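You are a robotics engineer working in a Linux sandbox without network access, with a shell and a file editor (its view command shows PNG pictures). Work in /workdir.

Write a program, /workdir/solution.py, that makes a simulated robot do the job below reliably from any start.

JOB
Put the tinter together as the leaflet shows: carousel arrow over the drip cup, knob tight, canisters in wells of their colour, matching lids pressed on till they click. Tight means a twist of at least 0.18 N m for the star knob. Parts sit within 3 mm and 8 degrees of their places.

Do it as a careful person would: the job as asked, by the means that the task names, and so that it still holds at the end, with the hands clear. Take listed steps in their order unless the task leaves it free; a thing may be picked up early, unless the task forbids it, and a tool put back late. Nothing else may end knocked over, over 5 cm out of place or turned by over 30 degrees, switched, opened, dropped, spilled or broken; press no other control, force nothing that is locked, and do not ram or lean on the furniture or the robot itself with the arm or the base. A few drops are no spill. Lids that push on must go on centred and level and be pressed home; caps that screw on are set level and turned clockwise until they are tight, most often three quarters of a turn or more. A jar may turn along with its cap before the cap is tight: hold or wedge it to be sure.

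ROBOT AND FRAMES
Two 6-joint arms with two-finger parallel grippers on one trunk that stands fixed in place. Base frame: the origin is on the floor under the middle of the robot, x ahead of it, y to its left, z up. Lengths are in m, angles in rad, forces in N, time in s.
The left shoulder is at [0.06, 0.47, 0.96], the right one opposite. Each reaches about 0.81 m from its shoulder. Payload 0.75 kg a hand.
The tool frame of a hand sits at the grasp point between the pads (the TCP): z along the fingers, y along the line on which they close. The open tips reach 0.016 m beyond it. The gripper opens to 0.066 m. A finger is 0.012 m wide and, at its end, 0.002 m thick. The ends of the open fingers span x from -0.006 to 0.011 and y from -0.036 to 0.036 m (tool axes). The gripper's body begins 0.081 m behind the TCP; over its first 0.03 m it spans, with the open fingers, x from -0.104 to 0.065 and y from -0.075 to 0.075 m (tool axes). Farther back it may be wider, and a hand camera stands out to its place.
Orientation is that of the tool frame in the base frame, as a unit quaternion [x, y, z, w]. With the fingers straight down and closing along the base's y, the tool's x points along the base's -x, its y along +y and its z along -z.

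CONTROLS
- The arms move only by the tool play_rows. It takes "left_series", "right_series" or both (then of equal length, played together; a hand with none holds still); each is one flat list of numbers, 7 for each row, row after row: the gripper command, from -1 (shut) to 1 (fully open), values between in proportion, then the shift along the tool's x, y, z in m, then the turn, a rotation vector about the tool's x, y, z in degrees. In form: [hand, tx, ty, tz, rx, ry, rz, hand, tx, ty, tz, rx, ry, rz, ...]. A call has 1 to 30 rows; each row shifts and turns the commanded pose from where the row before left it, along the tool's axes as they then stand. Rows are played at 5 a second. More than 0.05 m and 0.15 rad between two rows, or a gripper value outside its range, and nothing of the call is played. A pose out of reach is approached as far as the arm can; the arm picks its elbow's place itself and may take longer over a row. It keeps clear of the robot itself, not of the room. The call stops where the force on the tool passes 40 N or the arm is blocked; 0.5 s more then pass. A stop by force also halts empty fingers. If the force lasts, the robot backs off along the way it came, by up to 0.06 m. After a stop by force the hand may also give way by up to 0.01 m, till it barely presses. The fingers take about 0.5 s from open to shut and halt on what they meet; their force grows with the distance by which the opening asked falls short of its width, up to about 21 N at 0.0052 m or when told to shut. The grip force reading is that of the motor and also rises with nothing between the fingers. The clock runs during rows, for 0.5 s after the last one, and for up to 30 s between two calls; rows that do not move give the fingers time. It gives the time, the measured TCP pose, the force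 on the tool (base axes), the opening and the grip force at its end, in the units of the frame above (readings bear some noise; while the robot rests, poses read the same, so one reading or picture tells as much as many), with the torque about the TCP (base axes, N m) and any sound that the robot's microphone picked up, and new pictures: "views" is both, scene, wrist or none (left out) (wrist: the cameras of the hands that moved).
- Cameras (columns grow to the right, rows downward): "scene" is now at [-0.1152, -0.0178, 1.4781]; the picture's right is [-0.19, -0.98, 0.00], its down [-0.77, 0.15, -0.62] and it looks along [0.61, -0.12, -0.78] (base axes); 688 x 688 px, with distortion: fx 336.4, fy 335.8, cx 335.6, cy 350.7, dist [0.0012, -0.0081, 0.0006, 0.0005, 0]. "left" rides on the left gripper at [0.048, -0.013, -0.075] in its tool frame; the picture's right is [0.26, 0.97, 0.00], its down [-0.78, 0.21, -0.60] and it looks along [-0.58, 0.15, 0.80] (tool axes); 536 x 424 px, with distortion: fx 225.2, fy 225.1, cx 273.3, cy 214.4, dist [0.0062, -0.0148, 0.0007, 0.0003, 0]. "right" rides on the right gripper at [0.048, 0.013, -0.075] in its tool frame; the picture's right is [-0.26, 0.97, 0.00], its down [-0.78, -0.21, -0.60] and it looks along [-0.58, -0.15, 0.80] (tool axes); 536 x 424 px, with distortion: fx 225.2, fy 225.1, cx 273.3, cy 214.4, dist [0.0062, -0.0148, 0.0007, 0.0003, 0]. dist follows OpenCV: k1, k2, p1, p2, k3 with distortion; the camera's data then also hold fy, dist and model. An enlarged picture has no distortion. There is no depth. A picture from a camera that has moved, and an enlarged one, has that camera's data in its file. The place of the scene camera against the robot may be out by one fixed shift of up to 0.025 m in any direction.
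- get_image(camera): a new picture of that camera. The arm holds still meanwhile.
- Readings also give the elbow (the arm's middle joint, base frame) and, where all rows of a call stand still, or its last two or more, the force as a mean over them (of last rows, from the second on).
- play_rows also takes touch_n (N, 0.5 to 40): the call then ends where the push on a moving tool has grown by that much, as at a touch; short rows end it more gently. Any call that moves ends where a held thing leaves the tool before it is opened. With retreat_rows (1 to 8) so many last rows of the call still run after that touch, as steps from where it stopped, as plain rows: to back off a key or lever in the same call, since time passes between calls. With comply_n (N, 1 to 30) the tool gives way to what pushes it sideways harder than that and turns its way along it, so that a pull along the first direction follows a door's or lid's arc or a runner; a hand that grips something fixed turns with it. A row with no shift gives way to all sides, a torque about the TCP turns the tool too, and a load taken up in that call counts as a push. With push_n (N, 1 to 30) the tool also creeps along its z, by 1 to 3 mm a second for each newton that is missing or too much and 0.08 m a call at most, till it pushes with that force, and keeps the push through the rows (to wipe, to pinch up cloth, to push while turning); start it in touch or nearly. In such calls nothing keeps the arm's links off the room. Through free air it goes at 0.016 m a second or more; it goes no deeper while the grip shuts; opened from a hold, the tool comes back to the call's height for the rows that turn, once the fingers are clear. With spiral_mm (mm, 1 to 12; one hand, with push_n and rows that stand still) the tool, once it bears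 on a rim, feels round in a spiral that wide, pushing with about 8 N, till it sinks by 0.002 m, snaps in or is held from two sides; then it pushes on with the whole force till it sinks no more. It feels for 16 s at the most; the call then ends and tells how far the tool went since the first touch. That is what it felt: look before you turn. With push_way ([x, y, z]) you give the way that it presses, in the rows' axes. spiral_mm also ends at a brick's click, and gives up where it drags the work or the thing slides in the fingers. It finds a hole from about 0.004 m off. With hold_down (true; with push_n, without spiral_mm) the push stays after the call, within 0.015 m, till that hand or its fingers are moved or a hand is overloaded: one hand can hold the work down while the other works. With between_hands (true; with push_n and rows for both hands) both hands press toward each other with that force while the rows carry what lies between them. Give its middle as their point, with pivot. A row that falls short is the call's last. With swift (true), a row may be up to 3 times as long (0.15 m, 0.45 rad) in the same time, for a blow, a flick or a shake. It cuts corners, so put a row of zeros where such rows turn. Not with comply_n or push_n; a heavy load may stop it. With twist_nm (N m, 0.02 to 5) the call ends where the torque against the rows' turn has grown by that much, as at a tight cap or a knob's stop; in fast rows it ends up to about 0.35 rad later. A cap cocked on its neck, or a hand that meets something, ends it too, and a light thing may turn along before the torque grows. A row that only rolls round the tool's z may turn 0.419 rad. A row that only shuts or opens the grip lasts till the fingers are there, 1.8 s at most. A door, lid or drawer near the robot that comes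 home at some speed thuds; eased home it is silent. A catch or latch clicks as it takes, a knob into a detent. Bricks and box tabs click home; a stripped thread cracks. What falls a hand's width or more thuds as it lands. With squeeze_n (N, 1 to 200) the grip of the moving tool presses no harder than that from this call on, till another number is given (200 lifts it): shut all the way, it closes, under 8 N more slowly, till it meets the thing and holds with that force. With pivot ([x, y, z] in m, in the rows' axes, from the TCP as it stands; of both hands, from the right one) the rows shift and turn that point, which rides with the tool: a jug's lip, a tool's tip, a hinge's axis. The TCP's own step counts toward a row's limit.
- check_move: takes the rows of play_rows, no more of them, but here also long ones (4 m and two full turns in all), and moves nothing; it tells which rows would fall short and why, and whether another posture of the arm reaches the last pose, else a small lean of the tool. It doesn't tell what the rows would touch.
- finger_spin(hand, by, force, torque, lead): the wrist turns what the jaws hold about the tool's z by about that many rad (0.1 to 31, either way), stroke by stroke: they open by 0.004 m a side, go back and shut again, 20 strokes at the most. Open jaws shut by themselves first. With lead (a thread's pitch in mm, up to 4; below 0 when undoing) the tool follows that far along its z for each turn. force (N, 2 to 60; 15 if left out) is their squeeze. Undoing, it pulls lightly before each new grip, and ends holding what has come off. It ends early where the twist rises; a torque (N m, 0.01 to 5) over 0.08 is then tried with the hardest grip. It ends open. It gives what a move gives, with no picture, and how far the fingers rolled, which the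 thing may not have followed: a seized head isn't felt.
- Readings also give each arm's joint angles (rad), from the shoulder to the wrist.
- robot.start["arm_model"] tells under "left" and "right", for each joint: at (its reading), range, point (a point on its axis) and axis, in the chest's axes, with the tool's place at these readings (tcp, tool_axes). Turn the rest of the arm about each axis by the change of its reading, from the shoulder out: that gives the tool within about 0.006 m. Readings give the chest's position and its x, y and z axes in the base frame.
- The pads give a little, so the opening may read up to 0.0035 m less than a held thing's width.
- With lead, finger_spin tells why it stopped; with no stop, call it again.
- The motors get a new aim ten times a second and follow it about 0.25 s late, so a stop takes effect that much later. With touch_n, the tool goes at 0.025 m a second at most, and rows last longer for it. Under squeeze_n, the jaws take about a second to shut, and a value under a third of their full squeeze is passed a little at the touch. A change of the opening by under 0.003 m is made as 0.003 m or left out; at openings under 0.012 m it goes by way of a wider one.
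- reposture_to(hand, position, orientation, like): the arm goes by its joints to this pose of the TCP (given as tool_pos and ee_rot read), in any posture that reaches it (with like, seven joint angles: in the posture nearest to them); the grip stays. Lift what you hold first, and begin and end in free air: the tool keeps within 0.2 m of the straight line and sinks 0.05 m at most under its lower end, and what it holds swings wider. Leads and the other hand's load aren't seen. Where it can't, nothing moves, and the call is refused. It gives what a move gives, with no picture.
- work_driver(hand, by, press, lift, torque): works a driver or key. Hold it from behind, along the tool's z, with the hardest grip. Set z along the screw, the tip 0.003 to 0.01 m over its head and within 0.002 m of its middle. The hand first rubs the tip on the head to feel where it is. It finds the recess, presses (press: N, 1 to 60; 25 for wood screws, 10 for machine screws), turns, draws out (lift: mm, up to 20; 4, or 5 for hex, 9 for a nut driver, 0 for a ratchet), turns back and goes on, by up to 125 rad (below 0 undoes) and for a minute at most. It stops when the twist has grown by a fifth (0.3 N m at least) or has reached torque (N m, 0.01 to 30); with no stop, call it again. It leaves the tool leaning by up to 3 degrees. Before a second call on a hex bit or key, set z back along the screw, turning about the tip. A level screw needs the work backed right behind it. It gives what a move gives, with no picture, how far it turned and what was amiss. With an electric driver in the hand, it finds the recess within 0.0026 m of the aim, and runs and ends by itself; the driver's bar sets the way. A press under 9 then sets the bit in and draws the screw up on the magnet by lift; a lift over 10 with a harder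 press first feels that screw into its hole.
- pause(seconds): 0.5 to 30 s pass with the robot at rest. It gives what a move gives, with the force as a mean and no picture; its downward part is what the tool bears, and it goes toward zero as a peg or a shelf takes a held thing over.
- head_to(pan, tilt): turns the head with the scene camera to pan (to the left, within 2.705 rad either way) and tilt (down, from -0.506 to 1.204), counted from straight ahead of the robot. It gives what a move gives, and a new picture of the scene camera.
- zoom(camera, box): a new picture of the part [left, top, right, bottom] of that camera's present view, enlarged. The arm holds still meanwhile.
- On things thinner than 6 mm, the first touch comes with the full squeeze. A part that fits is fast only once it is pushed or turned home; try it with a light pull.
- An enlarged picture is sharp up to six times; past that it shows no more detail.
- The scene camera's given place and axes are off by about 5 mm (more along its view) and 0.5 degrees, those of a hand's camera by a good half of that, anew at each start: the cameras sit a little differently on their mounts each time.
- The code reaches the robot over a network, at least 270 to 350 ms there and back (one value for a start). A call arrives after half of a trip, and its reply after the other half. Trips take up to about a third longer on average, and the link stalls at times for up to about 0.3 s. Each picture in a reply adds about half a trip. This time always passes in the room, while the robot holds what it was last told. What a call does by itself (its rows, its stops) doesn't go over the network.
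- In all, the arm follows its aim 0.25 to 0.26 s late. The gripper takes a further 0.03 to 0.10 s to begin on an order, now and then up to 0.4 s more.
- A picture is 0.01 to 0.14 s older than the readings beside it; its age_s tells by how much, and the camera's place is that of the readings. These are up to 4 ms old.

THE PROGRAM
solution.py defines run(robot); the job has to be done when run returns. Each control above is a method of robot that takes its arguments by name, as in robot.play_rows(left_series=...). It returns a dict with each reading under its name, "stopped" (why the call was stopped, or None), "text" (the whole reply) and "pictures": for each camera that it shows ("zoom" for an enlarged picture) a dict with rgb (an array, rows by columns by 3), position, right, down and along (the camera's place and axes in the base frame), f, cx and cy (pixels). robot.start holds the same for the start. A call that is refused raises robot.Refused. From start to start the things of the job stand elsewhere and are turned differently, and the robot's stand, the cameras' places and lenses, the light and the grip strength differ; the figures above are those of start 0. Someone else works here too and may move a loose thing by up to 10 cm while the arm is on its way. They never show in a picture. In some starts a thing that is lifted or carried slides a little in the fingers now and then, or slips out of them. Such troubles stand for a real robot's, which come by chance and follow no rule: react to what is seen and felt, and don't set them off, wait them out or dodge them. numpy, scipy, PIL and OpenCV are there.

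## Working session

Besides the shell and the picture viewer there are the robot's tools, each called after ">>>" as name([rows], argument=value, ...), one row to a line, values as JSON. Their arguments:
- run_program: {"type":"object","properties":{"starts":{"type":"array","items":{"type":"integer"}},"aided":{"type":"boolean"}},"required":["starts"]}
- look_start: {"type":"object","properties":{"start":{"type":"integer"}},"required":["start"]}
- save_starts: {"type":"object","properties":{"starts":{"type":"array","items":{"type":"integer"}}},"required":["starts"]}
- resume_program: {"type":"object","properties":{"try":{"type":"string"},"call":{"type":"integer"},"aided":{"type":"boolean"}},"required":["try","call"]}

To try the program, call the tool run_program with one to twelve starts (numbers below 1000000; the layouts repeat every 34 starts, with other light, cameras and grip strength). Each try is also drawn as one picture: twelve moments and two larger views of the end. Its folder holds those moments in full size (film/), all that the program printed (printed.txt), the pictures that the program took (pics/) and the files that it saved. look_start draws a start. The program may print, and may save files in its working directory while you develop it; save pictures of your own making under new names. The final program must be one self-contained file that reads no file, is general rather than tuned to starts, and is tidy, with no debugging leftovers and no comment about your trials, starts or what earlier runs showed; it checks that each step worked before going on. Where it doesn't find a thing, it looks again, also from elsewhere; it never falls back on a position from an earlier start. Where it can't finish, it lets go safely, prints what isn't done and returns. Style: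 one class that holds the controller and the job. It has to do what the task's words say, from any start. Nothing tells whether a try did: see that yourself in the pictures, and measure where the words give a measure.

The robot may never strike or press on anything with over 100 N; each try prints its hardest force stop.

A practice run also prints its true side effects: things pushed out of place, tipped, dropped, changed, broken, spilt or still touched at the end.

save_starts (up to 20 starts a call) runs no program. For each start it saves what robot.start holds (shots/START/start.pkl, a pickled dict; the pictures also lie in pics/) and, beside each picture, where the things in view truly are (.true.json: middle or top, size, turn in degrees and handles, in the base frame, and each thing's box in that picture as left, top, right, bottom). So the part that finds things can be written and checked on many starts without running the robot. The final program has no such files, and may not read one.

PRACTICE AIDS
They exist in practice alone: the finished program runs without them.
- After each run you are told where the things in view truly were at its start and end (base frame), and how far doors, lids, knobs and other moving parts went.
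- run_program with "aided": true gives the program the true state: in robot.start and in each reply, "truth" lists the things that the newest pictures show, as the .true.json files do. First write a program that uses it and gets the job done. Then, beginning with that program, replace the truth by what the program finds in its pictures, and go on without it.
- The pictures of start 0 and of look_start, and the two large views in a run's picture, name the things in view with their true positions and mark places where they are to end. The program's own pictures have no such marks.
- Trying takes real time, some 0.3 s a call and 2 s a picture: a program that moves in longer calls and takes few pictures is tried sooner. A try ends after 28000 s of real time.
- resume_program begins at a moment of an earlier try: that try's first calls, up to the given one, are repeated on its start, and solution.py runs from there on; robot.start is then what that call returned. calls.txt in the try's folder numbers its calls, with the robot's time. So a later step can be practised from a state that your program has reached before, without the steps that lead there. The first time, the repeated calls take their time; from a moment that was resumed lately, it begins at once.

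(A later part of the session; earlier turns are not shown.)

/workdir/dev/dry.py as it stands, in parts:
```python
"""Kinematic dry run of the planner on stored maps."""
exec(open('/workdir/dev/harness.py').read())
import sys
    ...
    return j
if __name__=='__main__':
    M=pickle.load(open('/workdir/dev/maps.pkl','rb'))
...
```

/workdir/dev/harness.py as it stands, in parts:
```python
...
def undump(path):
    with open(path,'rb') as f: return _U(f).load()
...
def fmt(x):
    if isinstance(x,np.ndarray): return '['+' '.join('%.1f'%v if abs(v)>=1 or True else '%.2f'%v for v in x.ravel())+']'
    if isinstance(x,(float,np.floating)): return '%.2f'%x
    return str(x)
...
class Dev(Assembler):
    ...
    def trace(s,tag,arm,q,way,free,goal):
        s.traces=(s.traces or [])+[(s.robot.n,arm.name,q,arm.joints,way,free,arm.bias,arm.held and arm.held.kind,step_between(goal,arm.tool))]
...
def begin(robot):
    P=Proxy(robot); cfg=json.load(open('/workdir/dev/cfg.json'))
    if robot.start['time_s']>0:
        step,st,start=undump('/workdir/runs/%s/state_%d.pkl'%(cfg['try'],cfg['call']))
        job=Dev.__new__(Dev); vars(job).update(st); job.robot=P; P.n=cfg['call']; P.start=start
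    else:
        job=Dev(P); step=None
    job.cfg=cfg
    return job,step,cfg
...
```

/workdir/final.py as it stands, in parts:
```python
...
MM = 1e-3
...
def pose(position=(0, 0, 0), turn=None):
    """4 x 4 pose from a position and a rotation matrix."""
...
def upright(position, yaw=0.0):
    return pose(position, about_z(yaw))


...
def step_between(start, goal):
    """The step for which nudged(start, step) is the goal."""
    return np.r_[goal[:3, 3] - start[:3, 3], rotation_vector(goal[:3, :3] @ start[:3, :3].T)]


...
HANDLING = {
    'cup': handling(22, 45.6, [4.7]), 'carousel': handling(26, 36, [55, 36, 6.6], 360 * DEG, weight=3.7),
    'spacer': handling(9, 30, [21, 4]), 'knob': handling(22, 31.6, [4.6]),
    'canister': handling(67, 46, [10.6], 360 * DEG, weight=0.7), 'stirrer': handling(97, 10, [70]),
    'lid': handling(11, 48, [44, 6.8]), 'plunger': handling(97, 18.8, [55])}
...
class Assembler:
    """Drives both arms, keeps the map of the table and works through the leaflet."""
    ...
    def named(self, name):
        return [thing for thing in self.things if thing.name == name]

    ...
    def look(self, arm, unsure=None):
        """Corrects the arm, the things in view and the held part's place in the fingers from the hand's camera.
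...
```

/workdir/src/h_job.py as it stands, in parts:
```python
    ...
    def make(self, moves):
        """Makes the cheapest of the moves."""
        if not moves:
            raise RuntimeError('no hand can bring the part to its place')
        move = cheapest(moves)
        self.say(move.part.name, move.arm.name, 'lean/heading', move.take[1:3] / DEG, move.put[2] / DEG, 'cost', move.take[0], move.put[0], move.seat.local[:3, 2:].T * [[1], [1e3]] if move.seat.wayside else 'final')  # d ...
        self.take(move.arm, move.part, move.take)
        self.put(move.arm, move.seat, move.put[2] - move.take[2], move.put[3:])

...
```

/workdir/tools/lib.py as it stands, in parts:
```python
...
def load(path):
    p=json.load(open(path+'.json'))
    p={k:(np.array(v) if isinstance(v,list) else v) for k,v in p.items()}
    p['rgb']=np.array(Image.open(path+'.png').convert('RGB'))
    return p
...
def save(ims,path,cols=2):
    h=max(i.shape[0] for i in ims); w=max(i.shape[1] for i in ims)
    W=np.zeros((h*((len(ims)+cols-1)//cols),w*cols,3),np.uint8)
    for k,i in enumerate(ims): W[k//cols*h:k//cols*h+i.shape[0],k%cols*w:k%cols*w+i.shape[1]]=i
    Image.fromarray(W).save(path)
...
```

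View /workdir/runs/034_start209/film.png

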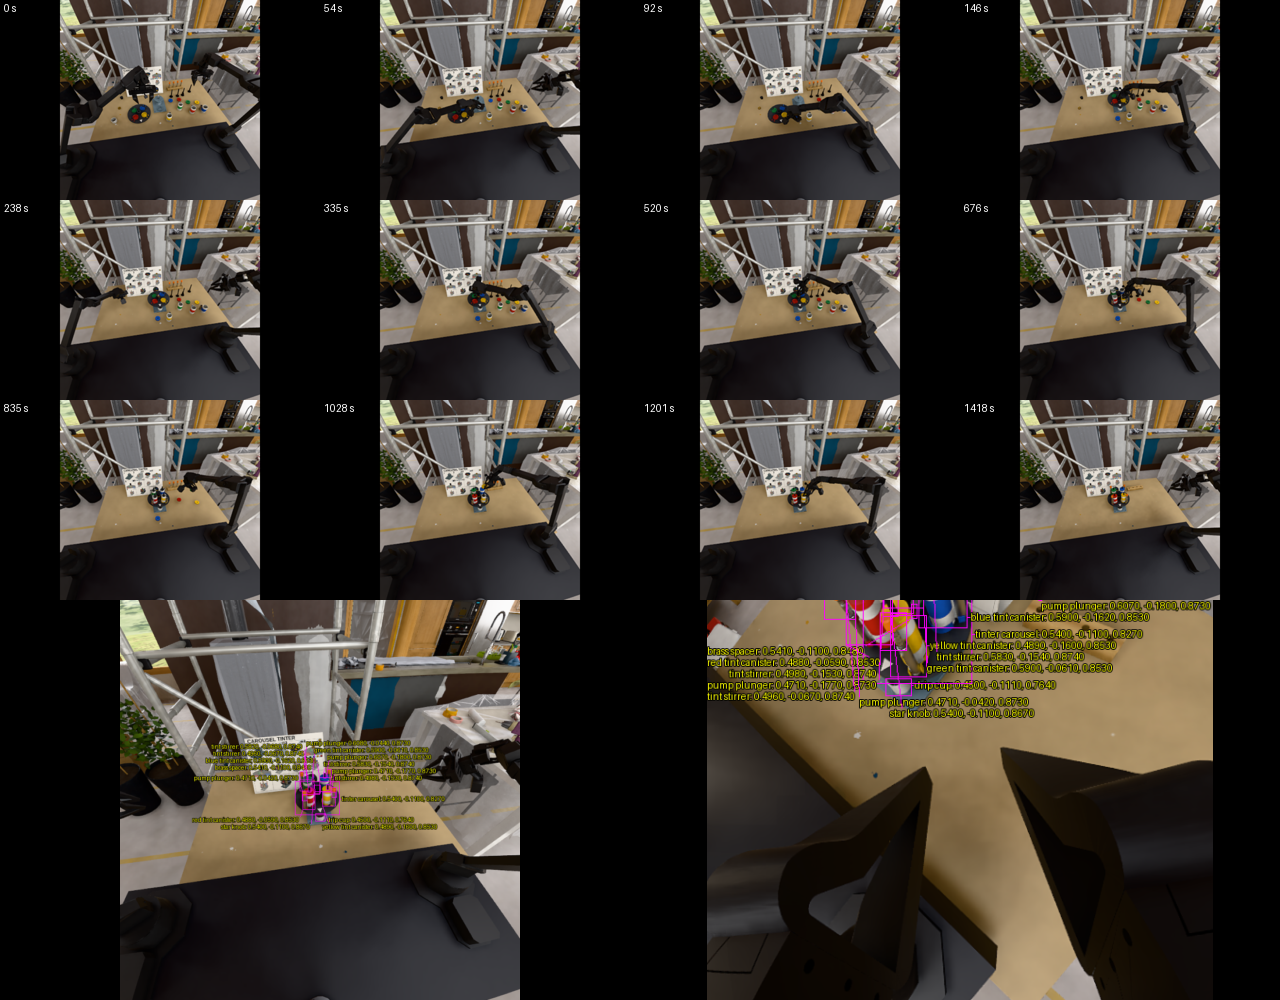

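```bash
cd /workdir && ls runs/034_start209 runs/034_start209/film; ls runs/034_start209/pics | wc -l; tail -5 runs/034_start209/calls.txt; cat runs/034_start209/printed.txt; du -sh runs; df -h . | tail -1
```

```text
runs/034_start209:
calls.txt
film
film.png
pics
printed.txt
solution.py

runs/034_start209/film:
00_0s.png
01_54s.png
02_92s.png
03_146s.png
04_238s.png
05_335s.png
06_520s.png
07_676s.png
08_835s.png
09_1028s.png
10_1201s.png
11_1418s.png
626
927 1413.7 s get_image
928 1416.7 s reposture_to
929 1417.0 s zoom
930 1417.5 s zoom
931 1418.0 s zoom
Trouble: the yellow lid does not sit in its place.
Trouble: the yellow lid does not sit in its place.
Trouble: the yellow lid does not sit in its place.
The tinter is assembled.
3.4G	runs
/dev/vda        252G  5.0G   77G   7% /
```

```bash
cd /workdir && grep -n zoom runs/034_start209/calls.txt | awk -F: '{print $2}' | tr '\n' ';'; ls runs/034_start209/pics | sed -n '430,520p' | grep png | tr '\n' ' '
```

```text
4 6.2 s zoom;5 6.7 s zoom;6 7.2 s zoom;680 1068.9 s zoom;681 1069.4 s zoom;682 1069.9 s zoom;726 1133.1 s zoom;727 1133.5 s zoom;728 1134.0 s zoom;768 1191.9 s zoom;769 1192.5 s zoom;770 1192.9 s zoom;929 1417.0 s zoom;930 1417.5 s zoom;931 1418.0 s zoom;740_zoom.png 743_right.png 745_right.png 748_right.png 751_right.png 753_right.png 755_right.png 757_right.png 759_right.png 761_right.png 763_right.png 765_right.png 767_right.png 769_right.png 771_right.png 773_right.png 775_right.png 777_right.png 781_right.png 785_zoom.png 786_zoom.png 787_zoom.png 791_right.png 793_right.png 796_right.png 798_right.png 800_right.png 802_right.png 804_right.png 806_right.png 808_right.png 810_right.png 812_right.png 814_right.png 816_right.png 818_right.png 820_right.png 824_right.png 828_zoom.png 829_zoom.png 830_zoom.png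 833_right.png 836_right.png 839_right.png 841_right.png 843_right.png 
```

```bash
cd /workdir && ls runs/034_start209/pics | grep png | awk -F_ '$1>=690 && $1<=830' | tr '\n' ' '; cat tools/mont.py; sed -n '630,684p' runs/034_start209/calls.txt | tr '\n' ';'
```

```text
699_right.png 701_right.png 704_right.png 706_right.png 710_right.png 712_right.png 714_right.png 716_right.png 718_right.png 720_right.png 722_right.png 724_right.png 726_right.png 728_right.png 730_right.png 734_right.png 738_zoom.png 739_zoom.png 740_zoom.png 743_right.png 745_right.png 748_right.png 751_right.png 753_right.png 755_right.png 757_right.png 759_right.png 761_right.png 763_right.png 765_right.png 767_right.png 769_right.png 771_right.png 773_right.png 775_right.png 777_right.png 781_right.png 785_zoom.png 786_zoom.png 787_zoom.png 791_right.png 793_right.png 796_right.png 798_right.png 800_right.png 802_right.png 804_right.png 806_right.png 808_right.png 810_right.png 812_right.png 814_right.png 816_right.png 818_right.png 820_right.png 824_right.png 828_zoom.png 829_zoom.png 830_zoom.png import sys
from PIL import Image, ImageDraw
out=sys.argv[1]; cols=int(sys.argv[2]); sc=float(sys.argv[3]); fs=sys.argv[4:]
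ims=[Image.open(f).convert('RGB') for f in fs]
ims=[i.resize((int(i.width*sc),int(i.height*sc)),Image.LANCZOS) for i in ims]
w=max(i.width for i in ims); h=max(i.height for i in ims)
rows=(len(ims)+cols-1)//cols
W=Image.new('RGB',(w*cols,h*rows))
for k,i in enumerate(ims):
    ImageDraw.Draw(i).text((2,2),fs[k].split('/')[-1][:-4],fill=(255,255,0))
    W.paste(i,((k%cols)*w,(k//cols)*h))
W.save(out)
630 996.0 s play_rows;631 996.3 s get_image;632 998.3 s play_rows;633 1001.8 s play_rows;634 1005.2 s play_rows;635 1007.0 s play_rows;636 1009.4 s reposture_to;637 1011.3 s reposture_to;638 1013.1 s reposture_to;639 1015.0 s reposture_to;640 1016.2 s reposture_to;641 1017.4 s play_rows;642 1017.7 s get_image;643 1019.3 s play_rows;644 1019.6 s get_image;645 1021.5 s play_rows;646 1023.3 s play_rows;647 1023.6 s get_image;648 1025.6 s play_rows;649 1026.0 s get_image;650 1028.3 s reposture_to;651 1029.4 s reposture_to;652 1029.7 s get_image;653 1032.0 s play_rows;654 1032.3 s get_image;655 1035.4 s play_rows;656 1035.7 s get_image;657 1038.4 s play_rows;658 1038.7 s get_image;659 1041.6 s play_rows;660 1041.9 s get_image;661 1043.9 s play_rows;662 1044.2 s get_image;663 1047.0 s play_rows;664 1047.3 s get_image;665 1049.5 s play_rows;666 1049.8 s get_image;667 1052.6 s play_rows;668 1052.9 s get_image;669 1055.1 s play_rows;670 1055.4 s get_image;671 1057.6 s play_rows;672 1058.0 s get_image;673 1060.0 s play_rows;674 1061.2 s play_rows;675 1063.2 s play_rows;676 1063.4 s get_image;677 1065.2 s play_rows;678 1066.4 s reposture_to;679 1068.6 s reposture_to;680 1068.9 s zoom;681 1069.4 s zoom;682 1069.9 s zoom;683 1074.5 s reposture_to;684 1075.5 s play_rows;
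```

```bash
cd /workdir/runs/034_start209/pics && python /workdir/tools/mont.py /tmp/m.png 3 1 706_right.png 712_right.png 716_right.png 720_right.png 724_right.png 726_right.png 730_right.png 734_right.png 743_right.png
```

```text
(no output)
```

View /tmp/m.png

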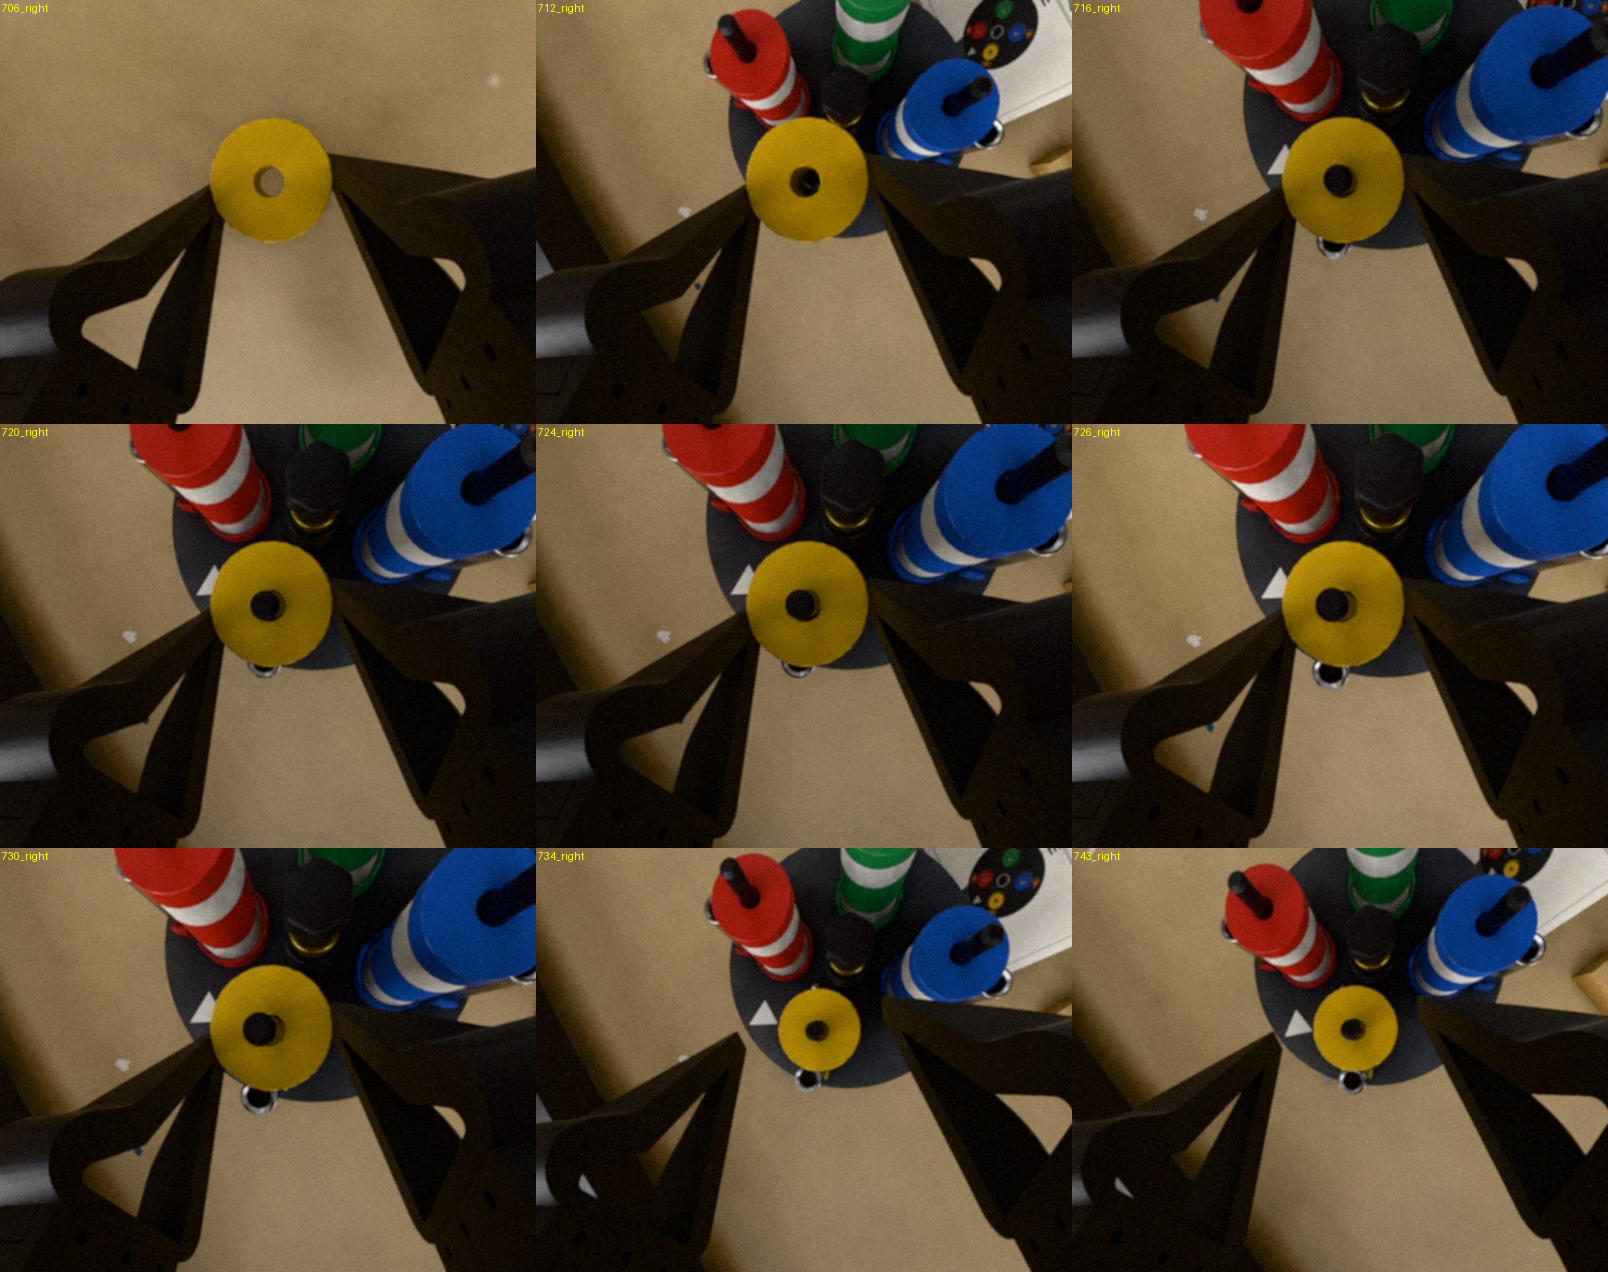

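```bash
cd /workdir && for d in runs/02[3-9]_* runs/03[0-3]_*; do awk -v d=$d '/lean\/heading/{p=$3" "$4} /  left /{ if (p ~ /lid/) print d, p, $0}' $d/trace.txt; done | cut -c1-150 | head -60
```

```text
runs/023_start114 blue lid 78 t125   left [0.2 -0.0 0.9 0.1 1.6 -0.0] 63 0.81
runs/023_start114 green lid 565 t943   left [0.1 0.7 1.8 -1.8 1.6 -0.0] 45 0.51
runs/023_start114 red lid 631 t1047   left [-0.1 -0.0 3.0 2.7 -1.6 -0.0] 47 0.98
runs/023_start114 blue lid 671 t1117   left [0.0 0.0 0.0 -0.0 0.0 0.0] 49 0.00
runs/023_start115 blue lid 58 t94   left [0.3 0.1 0.4 -0.6 0.1 0.0] 66 0.82
runs/023_start115 green lid 509 t851   left [-0.2 -0.2 0.0 0.5 -0.6 0.0] 66 0.73
runs/023_start115 green lid 545 t902   left [0.4 -0.3 0.7 1.5 1.4 -0.0] 43 0.35
runs/023_start115 red lid 584 t961   left [0.1 0.4 2.9 -0.1 -1.0 -0.0] 46 0.98
runs/023_start115 blue lid 624 t1022   left [-0.6 0.9 2.8 -1.9 -2.5 -0.0] 46 0.72
runs/023_start115 yellow lid 663 t1080   left [-0.1 -0.0 2.9 -0.0 1.5 0.0] 51 0.98
runs/023_start116 red lid 61 t98   left [0.0 0.0 -0.3 1.0 0.5 -0.0] 65 0.72
runs/023_start116 green lid 495 t837   left [0.3 -0.0 1.2 0.1 1.9 -0.0] 61 0.66
runs/023_start116 green lid 551 t920   left [0.3 -0.1 0.5 0.8 1.5 0.0] 50 0.34
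runs/023_start116 red lid 603 t1000   left [0.5 0.7 3.3 0.0 0.3 -0.0] 45 0.98
runs/023_start116 blue lid 644 t1066   left [0.0 0.3 3.4 1.3 0.3 -0.0] 45 0.87
runs/023_start116 yellow lid 683 t1126   left [-0.1 0.9 3.4 -2.0 1.3 -0.0] 48 0.92
runs/026_start114 red lid 607 t1014   left [0.3 0.1 3.3 1.6 -0.1 -0.0] 46 0.89
runs/027_start105 blue lid 79 t125   left [0.5 0.3 -0.2 0.4 1.9 0.0] 65 0.88
runs/027_start105 green lid 611 t1013   left [-0.0 -0.1 0.4 0.4 1.1 -0.0] 65 0.71
runs/027_start105 green lid 644 t1064   left [0.4 -0.2 0.8 1.0 1.2 -0.0] 45 0.42
runs/027_start105 red lid 693 t1147   left [0.3 0.5 3.7 -0.1 0.1 0.0] 43 0.98
runs/027_start105 blue lid 735 t1215   left [0.1 0.7 4.0 0.1 2.0 -0.0] 43 0.84
runs/027_start105 yellow lid 786 t1296   left [0.0 0.1 4.0 1.0 3.0 0.0] 48 0.96
runs/027_start139 blue lid 64 t97   left [0.0 1.9 0.5 -6.5 -0.0 -0.0] 68 0.78
runs/027_start139 green lid 530 t850   left [-0.3 -0.0 -0.7 0.6 -0.5 -0.0] 54 0.89
runs/027_start139 green lid 571 t910   left [-0.0 0.4 0.6 -2.0 -0.4 -0.0] 45 0.29
runs/027_start139 red lid 666 t1046   left [-0.7 0.0 -0.4 0.4 -0.6 0.0] 65 0.66
runs/027_start139 red lid 717 t1115   left [0.3 0.7 3.5 0.1 -0.1 0.0] 41 0.98
runs/027_start139 blue lid 767 t1190   left [-0.2 0.5 3.5 0.3 -0.7 -0.0] 46 0.87
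runs/027_start139 yellow lid 807 t1251   left [0.6 0.1 3.6 1.0 4.0 -0.0] 48 0.98
runs/031_start117 blue lid 82 t119   left [0.2 -0.3 -0.3 0.1 1.5 0.0] 68 0.78
runs/031_start118 blue lid 121 t179   left [1.8 0.5 0.3 -1.5 6.9 -0.0] 69 0.78
runs/033_start119 blue lid 63 t96   left [-0.3 -0.0 0.5 0.2 -0.2 0.0] 64 0.81
runs/033_start120 blue lid 65 t99   left [0.3 0.9 -0.0 -3.1 -0.4 0.0] 66 0.85awk: fatal: cannot open file `runs/024_start114/trace.txt' for reading: No such file or directory
awk: fatal: cannot open file `runs/025_start114/trace.txt' for reading: No such file or directory
```

```bash
cd /workdir && for d in runs/023_* runs/026_* runs/027_*; do grep -h "PECK.* lid 6.80" $d/trace.txt | cut -d' ' -f5- | tr '\n' ';' ; echo; done; for d in runs/023_* runs/027_*; do grep -h "pressed" $d/trace.txt | cut -c1-130; done | head -50
```

```text
PECK green lid 6.80 0 [0.9 1.6 6.9 13.6 -1.3 -0.1];PECK green lid 6.80 1 [0.5 0.4 3.1 9.7 -6.9 2.4];PECK red lid 6.80 0 [1.5 0.6 7.1 -0.2 -11.7 0.6];PECK red lid 6.80 1 [1.2 0.6 7.1 0.2 -15.9 -1.6];PECK red lid 6.80 2 [1.1 1.0 7.1 -1.7 -14.0 2.6];PECK red lid 6.80 3 [2.1 -0.3 6.7 8.0 -13.8 6.5];PECK red lid 6.80 4 [1.4 1.1 6.7 7.7 -18.3 -1.0];PECK red lid 6.80 5 [1.9 1.1 7.2 1.1 -14.9 1.1];PECK red lid 6.80 6 [0.3 -0.8 3.4 3.6 -11.9 -1.0];PECK blue lid 6.80 0 [-0.0 -1.4 1.7 7.2 1.0 1.5];
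PECK green lid 6.80 0 [0.4 -0.8 4.4 -8.4 -4.0 6.9];PECK green lid 6.80 1 [0.5 -1.0 3.8 -8.7 -6.6 2.7];PECK red lid 6.80 0 [-0.1 0.6 2.8 0.4 -3.5 0.1];PECK blue lid 6.80 0 [0.2 1.0 3.0 4.3 -0.2 0.5];PECK yellow lid 6.80 0 [-0.1 0.6 2.8 5.8 -0.4 -1.8];
PECK green lid 6.80 0 [0.9 -0.5 5.6 -6.1 -6.8 0.9];PECK green lid 6.80 1 [2.4 -0.3 5.9 -4.8 -9.0 3.7];PECK green lid 6.80 2 [1.3 0.8 5.4 -2.5 -6.2 4.5];PECK green lid 6.80 3 [2.0 -1.1 5.6 -4.4 -7.0 -0.7];PECK green lid 6.80 4 [1.1 -0.9 5.4 -11.9 -3.9 6.9];PECK green lid 6.80 5 [2.3 -0.7 5.5 -11.1 -4.8 7.4];PECK green lid 6.80 6 [0.4 -0.9 2.5 -1.4 -2.5 4.2];PECK red lid 6.80 0 [0.6 0.8 6.7 5.2 -13.5 12.0];PECK red lid 6.80 1 [-1.0 1.3 7.1 7.5 -10.8 9.7];PECK red lid 6.80 2 [-0.8 1.4 6.9 5.0 -13.1 9.0];PECK red lid 6.80 3 [-0.0 0.2 3.3 7.2 -1.9 2.0];PECK blue lid 6.80 0 [0.8 0.0 3.1 8.1 1.3 -1.6];PECK yellow lid 6.80 0 [0.1 1.0 3.4 10.5 2.4 4.3];
PECK red lid 6.80 0 [-0.1 0.4 3.2 2.0 -3.5 2.8];
PECK green lid 6.80 0 [0.1 -0.6 2.6 -6.6 -3.4 -1.6];PECK red lid 6.80 0 [0.8 1.0 7.0 3.8 -9.2 7.8];PECK red lid 6.80 1 [0.8 0.2 3.6 3.3 -1.4 -2.3];PECK blue lid 6.80 0 [1.2 0.8 3.5 5.9 -3.2 -1.1];PECK yellow lid 6.80 0 [1.7 0.2 7.3 8.6 0.0 4.1];PECK yellow lid 6.80 1 [2.1 1.2 7.4 14.4 -2.0 3.8];PECK yellow lid 6.80 2 [1.4 1.7 4.1 6.1 0.1 3.5];PECK yellow lid 6.80 3 [0.7 0.6 3.7 7.1 0.9 2.4];
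PECK green lid 6.80 0 [1.1 -1.1 6.3 -8.2 -6.8 3.0];PECK green lid 6.80 1 [1.0 -1.1 6.3 -12.8 -5.0 2.6];PECK green lid 6.80 2 [0.0 -0.0 2.8 -7.2 -2.0 3.4];PECK red lid 6.80 0 [-0.8 1.4 7.9 6.9 -3.8 -0.7];PECK red lid 6.80 1 [-0.4 0.7 8.0 1.8 -4.7 3.2];PECK red lid 6.80 2 [-0.3 1.2 8.0 1.0 -8.1 1.8];PECK red lid 6.80 3 [1.4 0.8 8.3 2.8 -6.7 -0.1];PECK red lid 6.80 4 [-2.1 2.3 8.6 7.7 -3.9 0.9];PECK red lid 6.80 5 [2.8 1.7 7.7 3.2 -7.1 2.0];PECK red lid 6.80 6 [-0.3 0.3 5.8 7.5 -2.7 -2.3];PECK red lid 6.80 7 [0.7 2.3 8.1 1.8 -10.4 -1.1];PECK red lid 6.80 8 [3.1 0.4 8.0 8.8 -9.7 0.1];PECK red lid 6.80 9 [-4.0 1.9 8.7 7.2 -7.0 1.6];PECK red lid 6.80 10 [-0.7 5.3 8.2 9.8 -9.8 5.0];PECK red lid 6.80 11 [0.2 -0.5 7.8 7.8 -7.5 -3.2];PECK red lid 6.80 12 [-3.7 4.4 7.9 8.6 -7.5 3.5];PECK red lid 6.80 0 [-0.1 1.5 7.7 6.0 -7.7 -3.6];PECK red lid 6.80 1 [1.2 0.6 7.9 5.4 -15.2 -1.2];PECK red lid 6.80 2 [0.8 1.5 8.0 6.4 -11.1 -0.5];PECK red lid 6.80 3 [-0.5 0.1 3.5 2.3 -1.8 1.1];PECK blue lid 6.80 0 [1.9 0.9 5.7 11.2 -8.5 -5.8];PECK blue lid 6.80 1 [0.9 0.3 6.2 7.2 -3.1 -5.4];PECK blue lid 6.80 2 [0.4 0.8 3.2 1.5 2.0 -0.1];PECK yellow lid 6.80 0 [0.6 -0.3 3.4 6.0 -6.2 -3.5];
572 t956   pressed 25  [1.4 -0.5 5.7 3.8 -8.9 -3.2]
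573 t960   pressed 34 snap [1.2 -0.5 4.3 1.6 -8.0 0.3]
638 t1061   pressed 25  [1.2 0.1 5.5 4.4 -10.9 -0.4]
639 t1064   pressed 34  [1.1 0.2 5.3 4.7 -8.9 -0.7]
640 t1068   pressed 44 snap [1.3 0.7 4.2 3.6 -8.1 3.6]
552 t914   pressed 25 snap [0.4 0.1 3.5 -2.0 -2.6 2.0]
591 t974   pressed 25  [-0.4 1.1 3.8 4.7 -3.3 1.5]
592 t977   pressed 34 snap [0.1 -0.1 3.1 2.0 -1.0 -3.7]
631 t1034   pressed 25  [0.8 -0.6 4.5 1.2 -7.0 -0.7]
632 t1038   pressed 34 snap [0.9 -0.3 3.2 2.9 -4.9 -2.7]
670 t1092   pressed 25  [0.2 0.5 3.7 5.4 -3.8 -0.8]
671 t1096   pressed 34  [-0.2 0.4 3.7 2.5 -4.2 1.7]
672 t1100   pressed 44 snap [0.3 0.1 2.6 2.6 -4.2 1.7]
558 t933   pressed 25  [0.2 0.8 4.9 -1.5 -7.4 1.0]
559 t937   pressed 34 snap [-0.2 0.7 4.8 -1.4 -8.3 -1.8]
610 t1012   pressed 25  [-0.9 1.6 5.6 5.2 1.3 3.4]
611 t1016   pressed 34 snap [-0.8 1.1 3.5 4.1 1.2 1.0]
651 t1078   pressed 25  [-0.1 -0.3 5.2 1.6 -0.8 0.4]
652 t1082   pressed 34 snap [1.2 -0.5 4.3 1.8 -3.0 -2.0]
690 t1139   pressed 25  [-0.1 -0.5 4.5 3.8 -1.7 2.4]
691 t1143   pressed 34  [0.4 -0.2 4.6 5.2 -5.7 -0.0]
692 t1146   pressed 44 snap [0.9 -0.3 3.2 5.2 -5.6 0.0]
651 t1077   pressed 25  [0.5 -0.5 3.9 -3.7 -5.2 1.7]
652 t1081   pressed 34  [0.3 -0.3 3.9 -3.7 -5.2 1.7]
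653 t1084   pressed 44 snap [0.1 -0.7 3.1 -5.6 -2.6 -2.4]
700 t1160   pressed 25 snap [-0.4 0.5 3.5 6.7 -0.6 1.7]
742 t1228   pressed 25  [0.6 0.3 4.7 5.2 -2.5 0.3]
743 t1231   pressed 34 snap [0.8 -0.2 4.8 -0.6 -3.2 4.8]
793 t1309   pressed 25  [2.4 0.4 4.4 7.4 -5.9 -5.1]
794 t1313   pressed 34 snap [1.3 -0.4 3.1 4.0 -1.3 -4.2]
578 t921   pressed 25  [1.1 -0.6 4.5 -4.2 -2.2 3.6]
579 t925   pressed 34 snap [1.2 -0.5 3.0 -7.7 -5.1 1.2]
724 t1127   pressed 25  [-0.0 0.8 5.4 6.3 -4.9 -0.3]
725 t1130   pressed 34 snap [0.0 0.4 4.1 5.9 -0.5 -0.4]
774 t1202   pressed 25  [0.5 -0.0 5.2 8.2 -6.6 -5.0]
775 t1205   pressed 34  [-0.6 -0.4 5.8 4.3 -4.7 3.5]
776 t1208   pressed 44 snap [-0.2 -0.6 4.2 1.2 -5.8 -0.4]
814 t1263   pressed 25 snap [0.8 -0.9 3.9 4.7 -4.5 -1.9]
```

```bash
cd /workdir && ls runs/027_start139/look_57* runs/023_start116/look_55*; python tools/mont.py /tmp/m.png 2 0.9 runs/027_start139/look_571.jpg runs/023_start116/look_551.jpg; sed -n '/^555 /,/^580 /p' runs/027_start139/trace.txt | cut -c1-170
```

```text
runs/023_start116/look_55.jpg
runs/023_start116/look_551.jpg
runs/023_start116/look_554.jpg
runs/023_start116/look_556.jpg
runs/027_start139/look_571.jpg
runs/027_start139/look_574.jpg
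runs/027_start139/look_576.jpg
555 t887     look [0.1 -0.1 -0.1 0.0 -0.1 0.2] held 32 0.00 [0.0 0.0 -0.1 -0.4 -0.0 -0.0] [('red lid', 38, 0.39)]
555 t887   PECK green lid 6.80 0 [1.1 -1.1 6.3 -8.2 -6.8 3.0]
557 t890     look [0.2 0.0 0.1 0.1 -0.4 0.3] held 52 0.06 [-0.0 0.0 0.0 -0.2 -0.0 0.0] 
557 t890   above 6.80 [-1.1 0.6 14.3 5.5 8.3 0.7]
559 t893     look [-0.3 -0.0 0.1 -0.2 0.2 -0.6] held 31 0.00 [0.1 0.0 -0.1 -0.1 -0.0 -0.0] [('red lid', 38, 0.39)]
559 t893   PECK green lid 6.80 1 [1.0 -1.1 6.3 -12.8 -5.0 2.6]
561 t895     look [0.3 0.0 -0.3 -0.1 -0.1 0.4] held 55 0.09 [0.0 0.0 0.0 0.1 0.1 -0.0] [('red lid', 37, 0.43)]
561 t895   above 6.80 [-0.8 1.5 11.4 3.0 4.6 2.3]
563 t899     look [-0.0 0.0 -0.1 -0.1 -0.1 -0.3] held 17 0.12 [0.0 0.0 -0.1 0.1 0.0 -0.0] 
563 t899   PECK green lid 6.80 2 [0.0 -0.0 2.8 -7.2 -2.0 3.4]
565 t901     look [-0.1 0.2 0.1 -0.2 0.3 -0.6] held 14 0.14 [-0.0 -0.0 0.0 0.4 0.0 -0.0] [('knob', 20, 0.15)]
565 t901   seen [0.3 -0.2 2.6 -5.6 -2.7 -0.1]
567 t904     look [0.1 -0.2 -0.1 -0.0 0.1 -0.1] held 9 0.00 [0.0 -0.0 -0.1 0.3 0.1 -0.0] [('red lid', 36, 0.42)]
567 t904   seen [0.1 -0.0 2.5 -4.3 0.3 0.0]
571 t910     look [0.1 0.1 0.2 0.1 -0.3 1.2] [('green lid', 45, 0.29), ('stirrer', 24, 0.25), ('stirrer', 23, 0.35)]
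571 t910   left [-0.0 0.4 0.6 -2.0 -0.4 -0.0] 45 0.29
571 t910   travel 0.05 0 0
574 t913     look [0.0 0.3 0.1 -0.3 0.2 -0.0] [('green lid', 21, 0.19), ('red lid', 32, 0.44), ('stirrer', 24, 0.38), ('stirrer', 23, 0.35)]
576 t916     look [0.1 -0.2 -0.2 -0.1 0.4 -0.3] [('green lid', 27, 0.26), ('stirrer', 21, 0.33), ('stirrer', 23, 0.35)]
578 t921   pressed 25  [1.1 -0.6 4.5 -4.2 -2.2 3.6]
579 t925   pressed 34 snap [1.2 -0.5 3.0 -7.7 -5.1 1.2]
580 t927 == checkpoint 13
```

View /tmp/m.png

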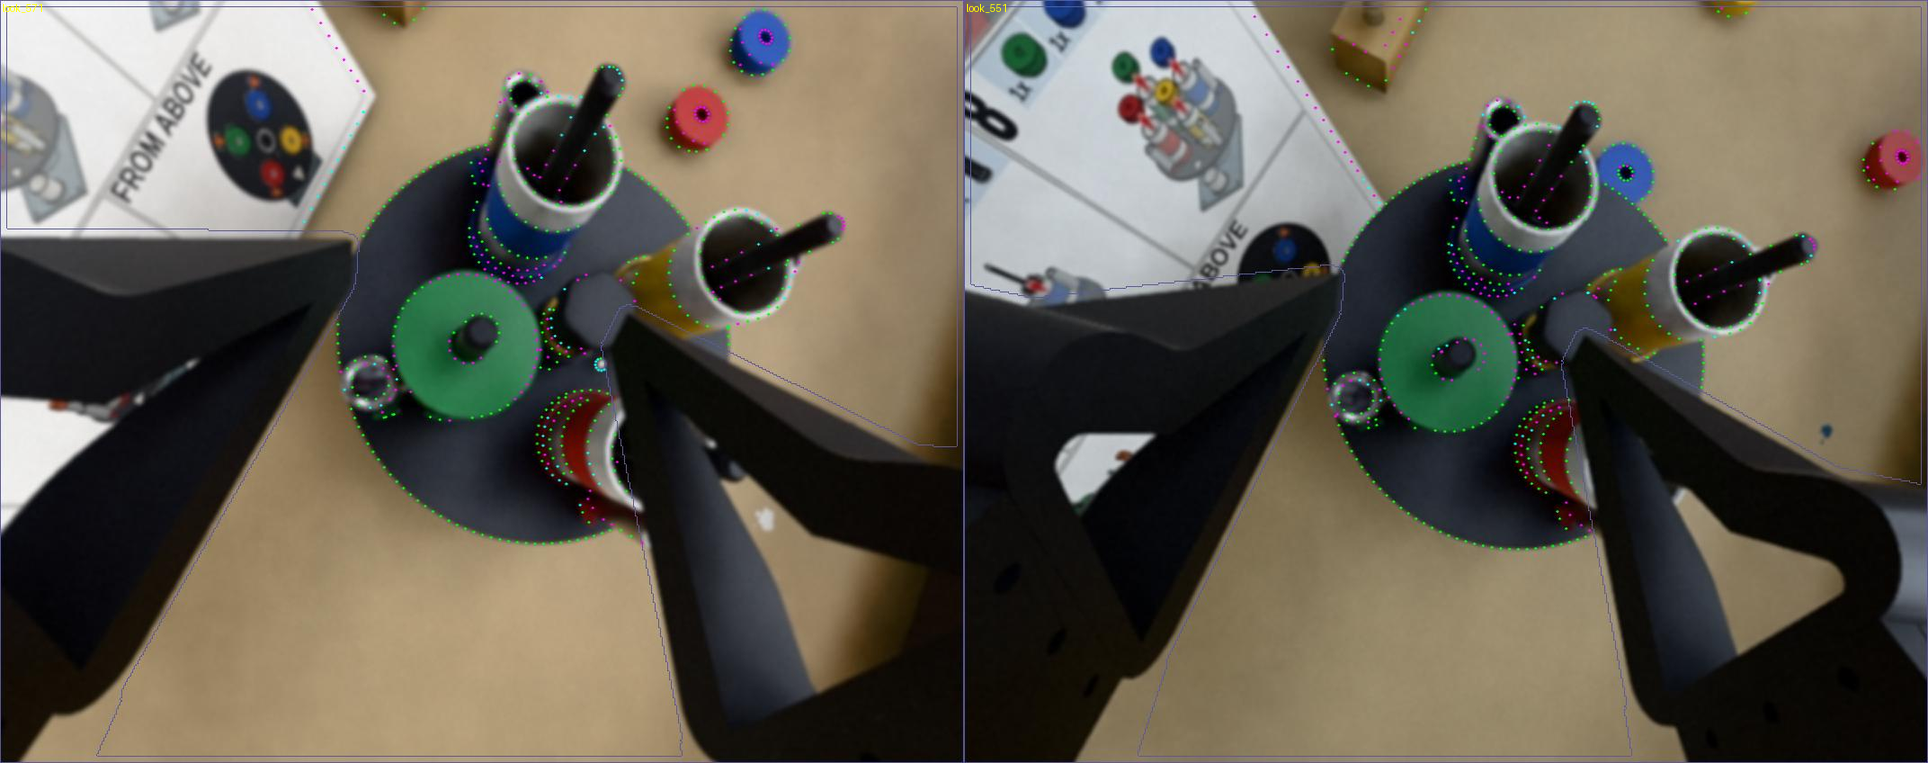

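```bash
cd /workdir && cat tools/lib.py; python - <<'E'
from PIL import Image
a=Image.open('/workdir/runs/027_start139/look_571.jpg'); print(a.size)
b=Image.open('/workdir/runs/027_start139/look_559.jpg')
W=Image.new('RGB',(1600,800))
W.paste(a.crop((370,230,670,530)).resize((800,800),Image.LANCZOS),(0,0)); W.paste(b.crop((370,200,720,550)).resize((800,800),Image.LANCZOS),(800,0)); W.save('/tmp/m.png')
E
```

```text
import glob, json, pickle, os, time
from PIL import Image
_src=''.join(open(_f).read() for _f in sorted(glob.glob('/workdir/src/[a-y]_*.py')))
import linecache; linecache.cache['all.py']=(len(_src),None,_src.splitlines(True),'all.py')
exec(compile(_src,'all.py','exec'), globals())
np.set_printoptions(precision=4,suppress=True,linewidth=200)
def load(path):
    p=json.load(open(path+'.json'))
    p={k:(np.array(v) if isinstance(v,list) else v) for k,v in p.items()}
    p['rgb']=np.array(Image.open(path+'.png').convert('RGB'))
    return p
def overlay(view,camera,bodies,sc=2,reach=2):
    im=cv2.resize(np.clip(view.rgb,0,255).astype(np.uint8),None,fx=sc,fy=sc,interpolation=cv2.INTER_CUBIC)
    cs,_=cv2.findContours(cv2.resize(view.blind,None,fx=sc,fy=sc,interpolation=cv2.INTER_NEAREST),cv2.RETR_LIST,cv2.CHAIN_APPROX_SIMPLE)
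    cv2.drawContours(im,cs,-1,(90,90,160),1)
    e=visible_edges(view,camera,bodies,range(len(bodies)))
    if len(e.owner):
        g,l=match_edges(view,e,reach)
        for p,gg,ll in zip(e.pixels,g,l):
            c=(0,255,0) if (abs(gg)<1 and ll>0.25) else ((255,0,255) if ll<=0.25 else (0,255,255))
            cv2.circle(im,tuple((((p+0.5)*sc-0.5)*16).astype(int)),14,c,-1,cv2.LINE_AA,4)
    return im
def save(ims,path,cols=2):
    h=max(i.shape[0] for i in ims); w=max(i.shape[1] for i in ims)
    W=np.zeros((h*((len(ims)+cols-1)//cols),w*cols,3),np.uint8)
    for k,i in enumerate(ims): W[k//cols*h:k//cols*h+i.shape[0],k%cols*w:k%cols*w+i.shape[1]]=i
    Image.fromarray(W).save(path)
def truth_bodies(things):
    out=[]
    for t in things:
        n=t['name']; c=np.array(t['centre']); yaw=t['yaw']*DEG; z=t['foot_top_z'][0]
        name={'drip cup':'cup','tinter carousel':'carousel','brass spacer':'spacer','tint stirrer':'stirrer','pump plunger':'plunger','star knob':'knob'}.get(n) or n.replace(' tint','').replace(' canister lid',' lid')
        if name.endswith('canister'): c=c-0.0115*np.array([np.cos(yaw),np.sin(yaw),0])
        if name=='carousel': yaw+=np.pi/2
        out.append(body(name,upright([c[0],c[1],z],yaw)))
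    return out
(1072, 848)
```

View /tmp/m.png

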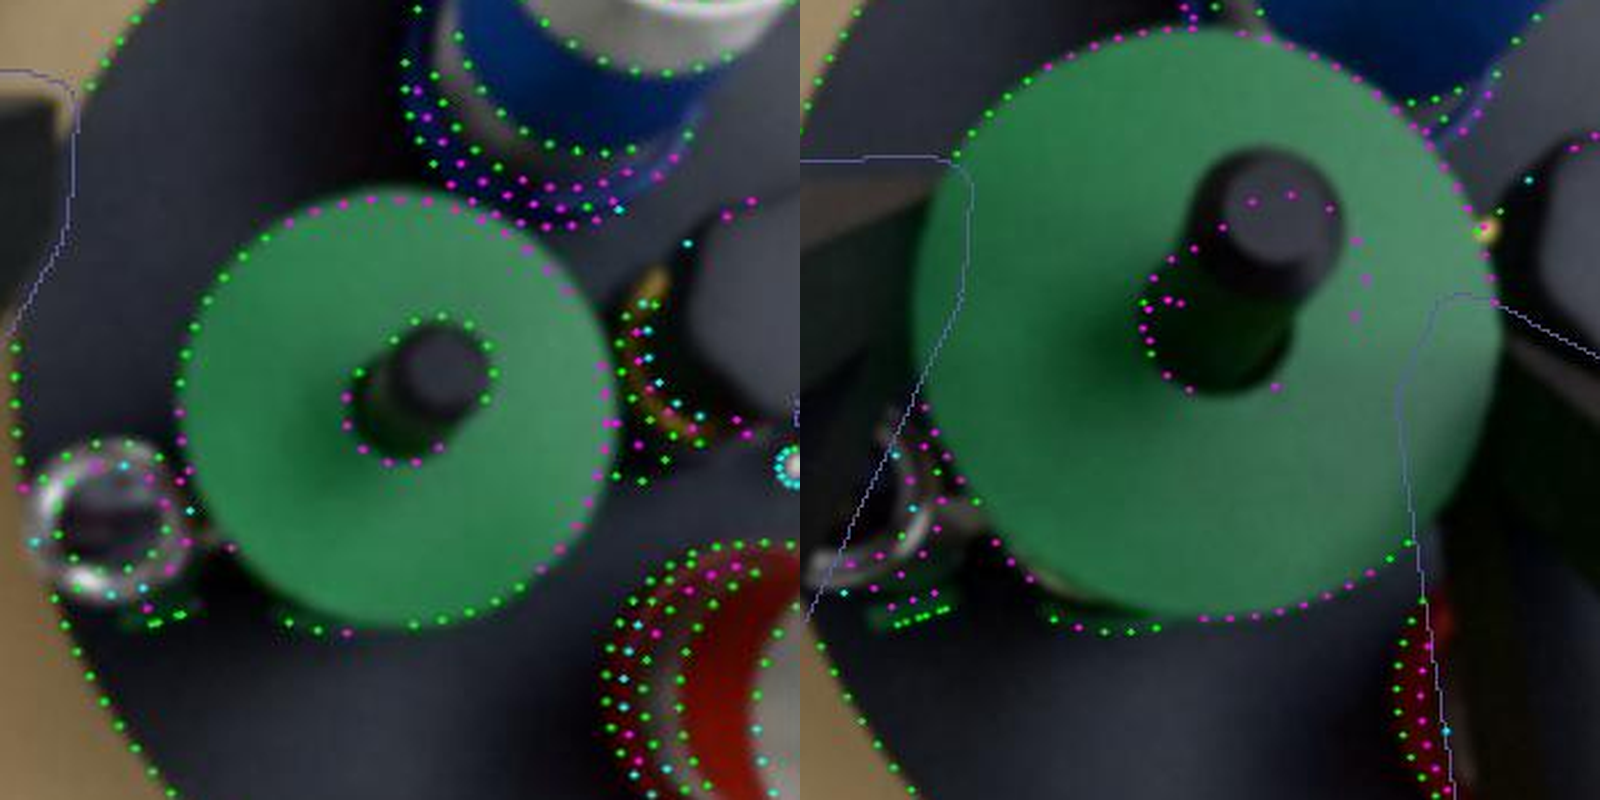

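```bash
cd /workdir && cat tools/ed.py; ls runs/027_start139/pics | head -20 | tr '\n' ' '; ls runs/027_start139/state_* | tr '\n' ' '; cat runs/027_start139/pics/$(ls runs/027_start139/pics | grep left.json | sed -n 5p); head -12 runs/027_start139/calls.txt
```

```text
def sub(p,a,b,n=1):
    p=p if '/' in p else '/workdir/src/'+[f for f in __import__('os').listdir('/workdir/src') if f.startswith(p)][0]
    s=open(p).read(); assert s.count(a)>=1,(p,a); assert n is None or s.count(a)==n,(p,a,s.count(a)); open(p,'w').write(s.replace(a,b))
000_left.json 000_left.png 000_right.json 000_right.png 000_scene.json 000_scene.png 005_zoom.json 005_zoom.png 006_zoom.json 006_zoom.png 007_zoom.json 007_zoom.png 008_left.json 008_left.png 010_left.json 010_left.png 011_right.json 011_right.png 012_right.json 012_right.png runs/027_start139/state_10.pkl runs/027_start139/state_132.pkl runs/027_start139/state_283.pkl runs/027_start139/state_312.pkl runs/027_start139/state_341.pkl runs/027_start139/state_35.pkl runs/027_start139/state_370.pkl runs/027_start139/state_399.pkl runs/027_start139/state_427.pkl runs/027_start139/state_456.pkl runs/027_start139/state_482.pkl runs/027_start139/state_507.pkl runs/027_start139/state_580.pkl runs/027_start139/state_726.pkl runs/027_start139/state_777.pkl runs/027_start139/state_815.pkl runs/027_start139/state_872.pkl runs/027_start139/state_900.pkl runs/027_start139/state_929.pkl runs/027_start139/state_958.pkl runs/027_start139/state_99.pkl {"position": [0.3756, 0.3974, 0.8766], "right": [0.9647, -0.2426, 0.1029], "down": [-0.2626, -0.9169, 0.3003], "along": [0.0215, -0.3168, -0.9482], "f": 225.2, "cx": 273.3, "cy": 214.4, "fy": 225.1, "dist": [0.0062, -0.0148, 0.0007, 0.0003, 0], "model": "radial", "age_s": 0.043}1 1.8 s reposture_to
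2 3.8 s reposture_to
3 6.3 s reposture_to
4 6.6 s zoom
5 7.2 s zoom
6 7.6 s zoom
7 17.6 s get_image
8 18.0 s get_image
9 18.8 s get_image
10 19.2 s get_image
11 22.6 s reposture_to
12 24.6 s reposture_to
```

```bash
cd /workdir && cp -r src /tmp/src_034 && cat > dev/t_lid.py <<'E'
import sys
exec(open('/workdir/dev/harness.py').read())
import re
def pics_of(run):
    fs=sorted(f[:-4] for f in glob.glob(run+'/pics/*.png') if not f.split('/')[-1].startswith('000'))
    calls=[int(l.split()[0]) for l in open(run+'/calls.txt') if l.split()[-1] in('get_image','zoom')]
    assert len(fs)==len(calls),(len(fs),len(calls))
    return dict(zip(calls,fs))
class Fake:
    def __init__(s): s.n=0; s.last={'time_s':0}
    def get_image(s,camera): return {'pictures':{camera:s.pic}}
if __name__=='__main__':
  ims=[]
  for run in ['023_start114','023_start115','023_start116','027_start105','027_start139']:
    run='/workdir/runs/'+run; pics=pics_of(run)
    states=sorted(int(re.findall(r'state_(\d+)',f)[0]) for f in glob.glob(run+'/state_*'))
    L=open(run+'/trace.txt').read().splitlines(); cur=None
    for l in L:
        if 'lean/heading' in l: cur=l.split()[2:5], l.rstrip().endswith('final')
        if '  left [' in l and cur and cur[0][1]=='lid' and cur[1]:
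            n=int(l.split()[0]); name=' '.join(cur[0][:2])
            nxt=[k for k in states if k>n]
            if not nxt: continue
            step,st,start=undump(run+'/state_%d.pkl'%nxt[0])
            job=Assembler.__new__(Assembler); vars(job).update(st); job.robot=Fake(); job.looked=lambda *a:None
            for t in job.things:
                t.handling=HANDLING.get(t.kind); t.missed=t.excused=False
            arm=[a for a in job.arms if a.name==cur[0][2]][0]
            if not job.named(name) or not job.named(name)[0].seat: continue
            lid=job.named(name)[0]; frame=lid.seat.host.pose@upright([0,0,float(sys.argv[1])*MM]); lid.pose=frame
            job.robot.pic=load(pics[n]); arm.width=.064
            view,cam=job.look(arm,lid)
            print(run[-12:],name,l[l.index('left'):],'->',fmt(step_between(frame,lid.pose)*1e3),lid.seen,round(lid.support,2))
E
python dev/t_lid.py 67.8 | cut -c1-140; echo; python dev/t_lid.py 70.8 | cut -c1-140
```

```text
023_start114 green lid left [0.1 0.7 1.8 -1.8 1.6 -0.0] 45 0.51 -> [0.0 0.0 0.0 0.0 0.0 0.0] 46 0.0

023_start114 green lid left [0.1 0.7 1.8 -1.8 1.6 -0.0] 45 0.51 -> [0.0 0.0 0.0 0.0 0.0 0.0] 46 0.0Traceback (most recent call last):
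  File "/workdir/dev/t_lid.py", line 31, in <module>
    job.robot.pic=load(pics[n]); arm.width=.064
                       ~~~~^^^
KeyError: 631
Traceback (most recent call last):
  File "/workdir/dev/t_lid.py", line 31, in <module>
    job.robot.pic=load(pics[n]); arm.width=.064
                       ~~~~^^^
KeyError: 631
```

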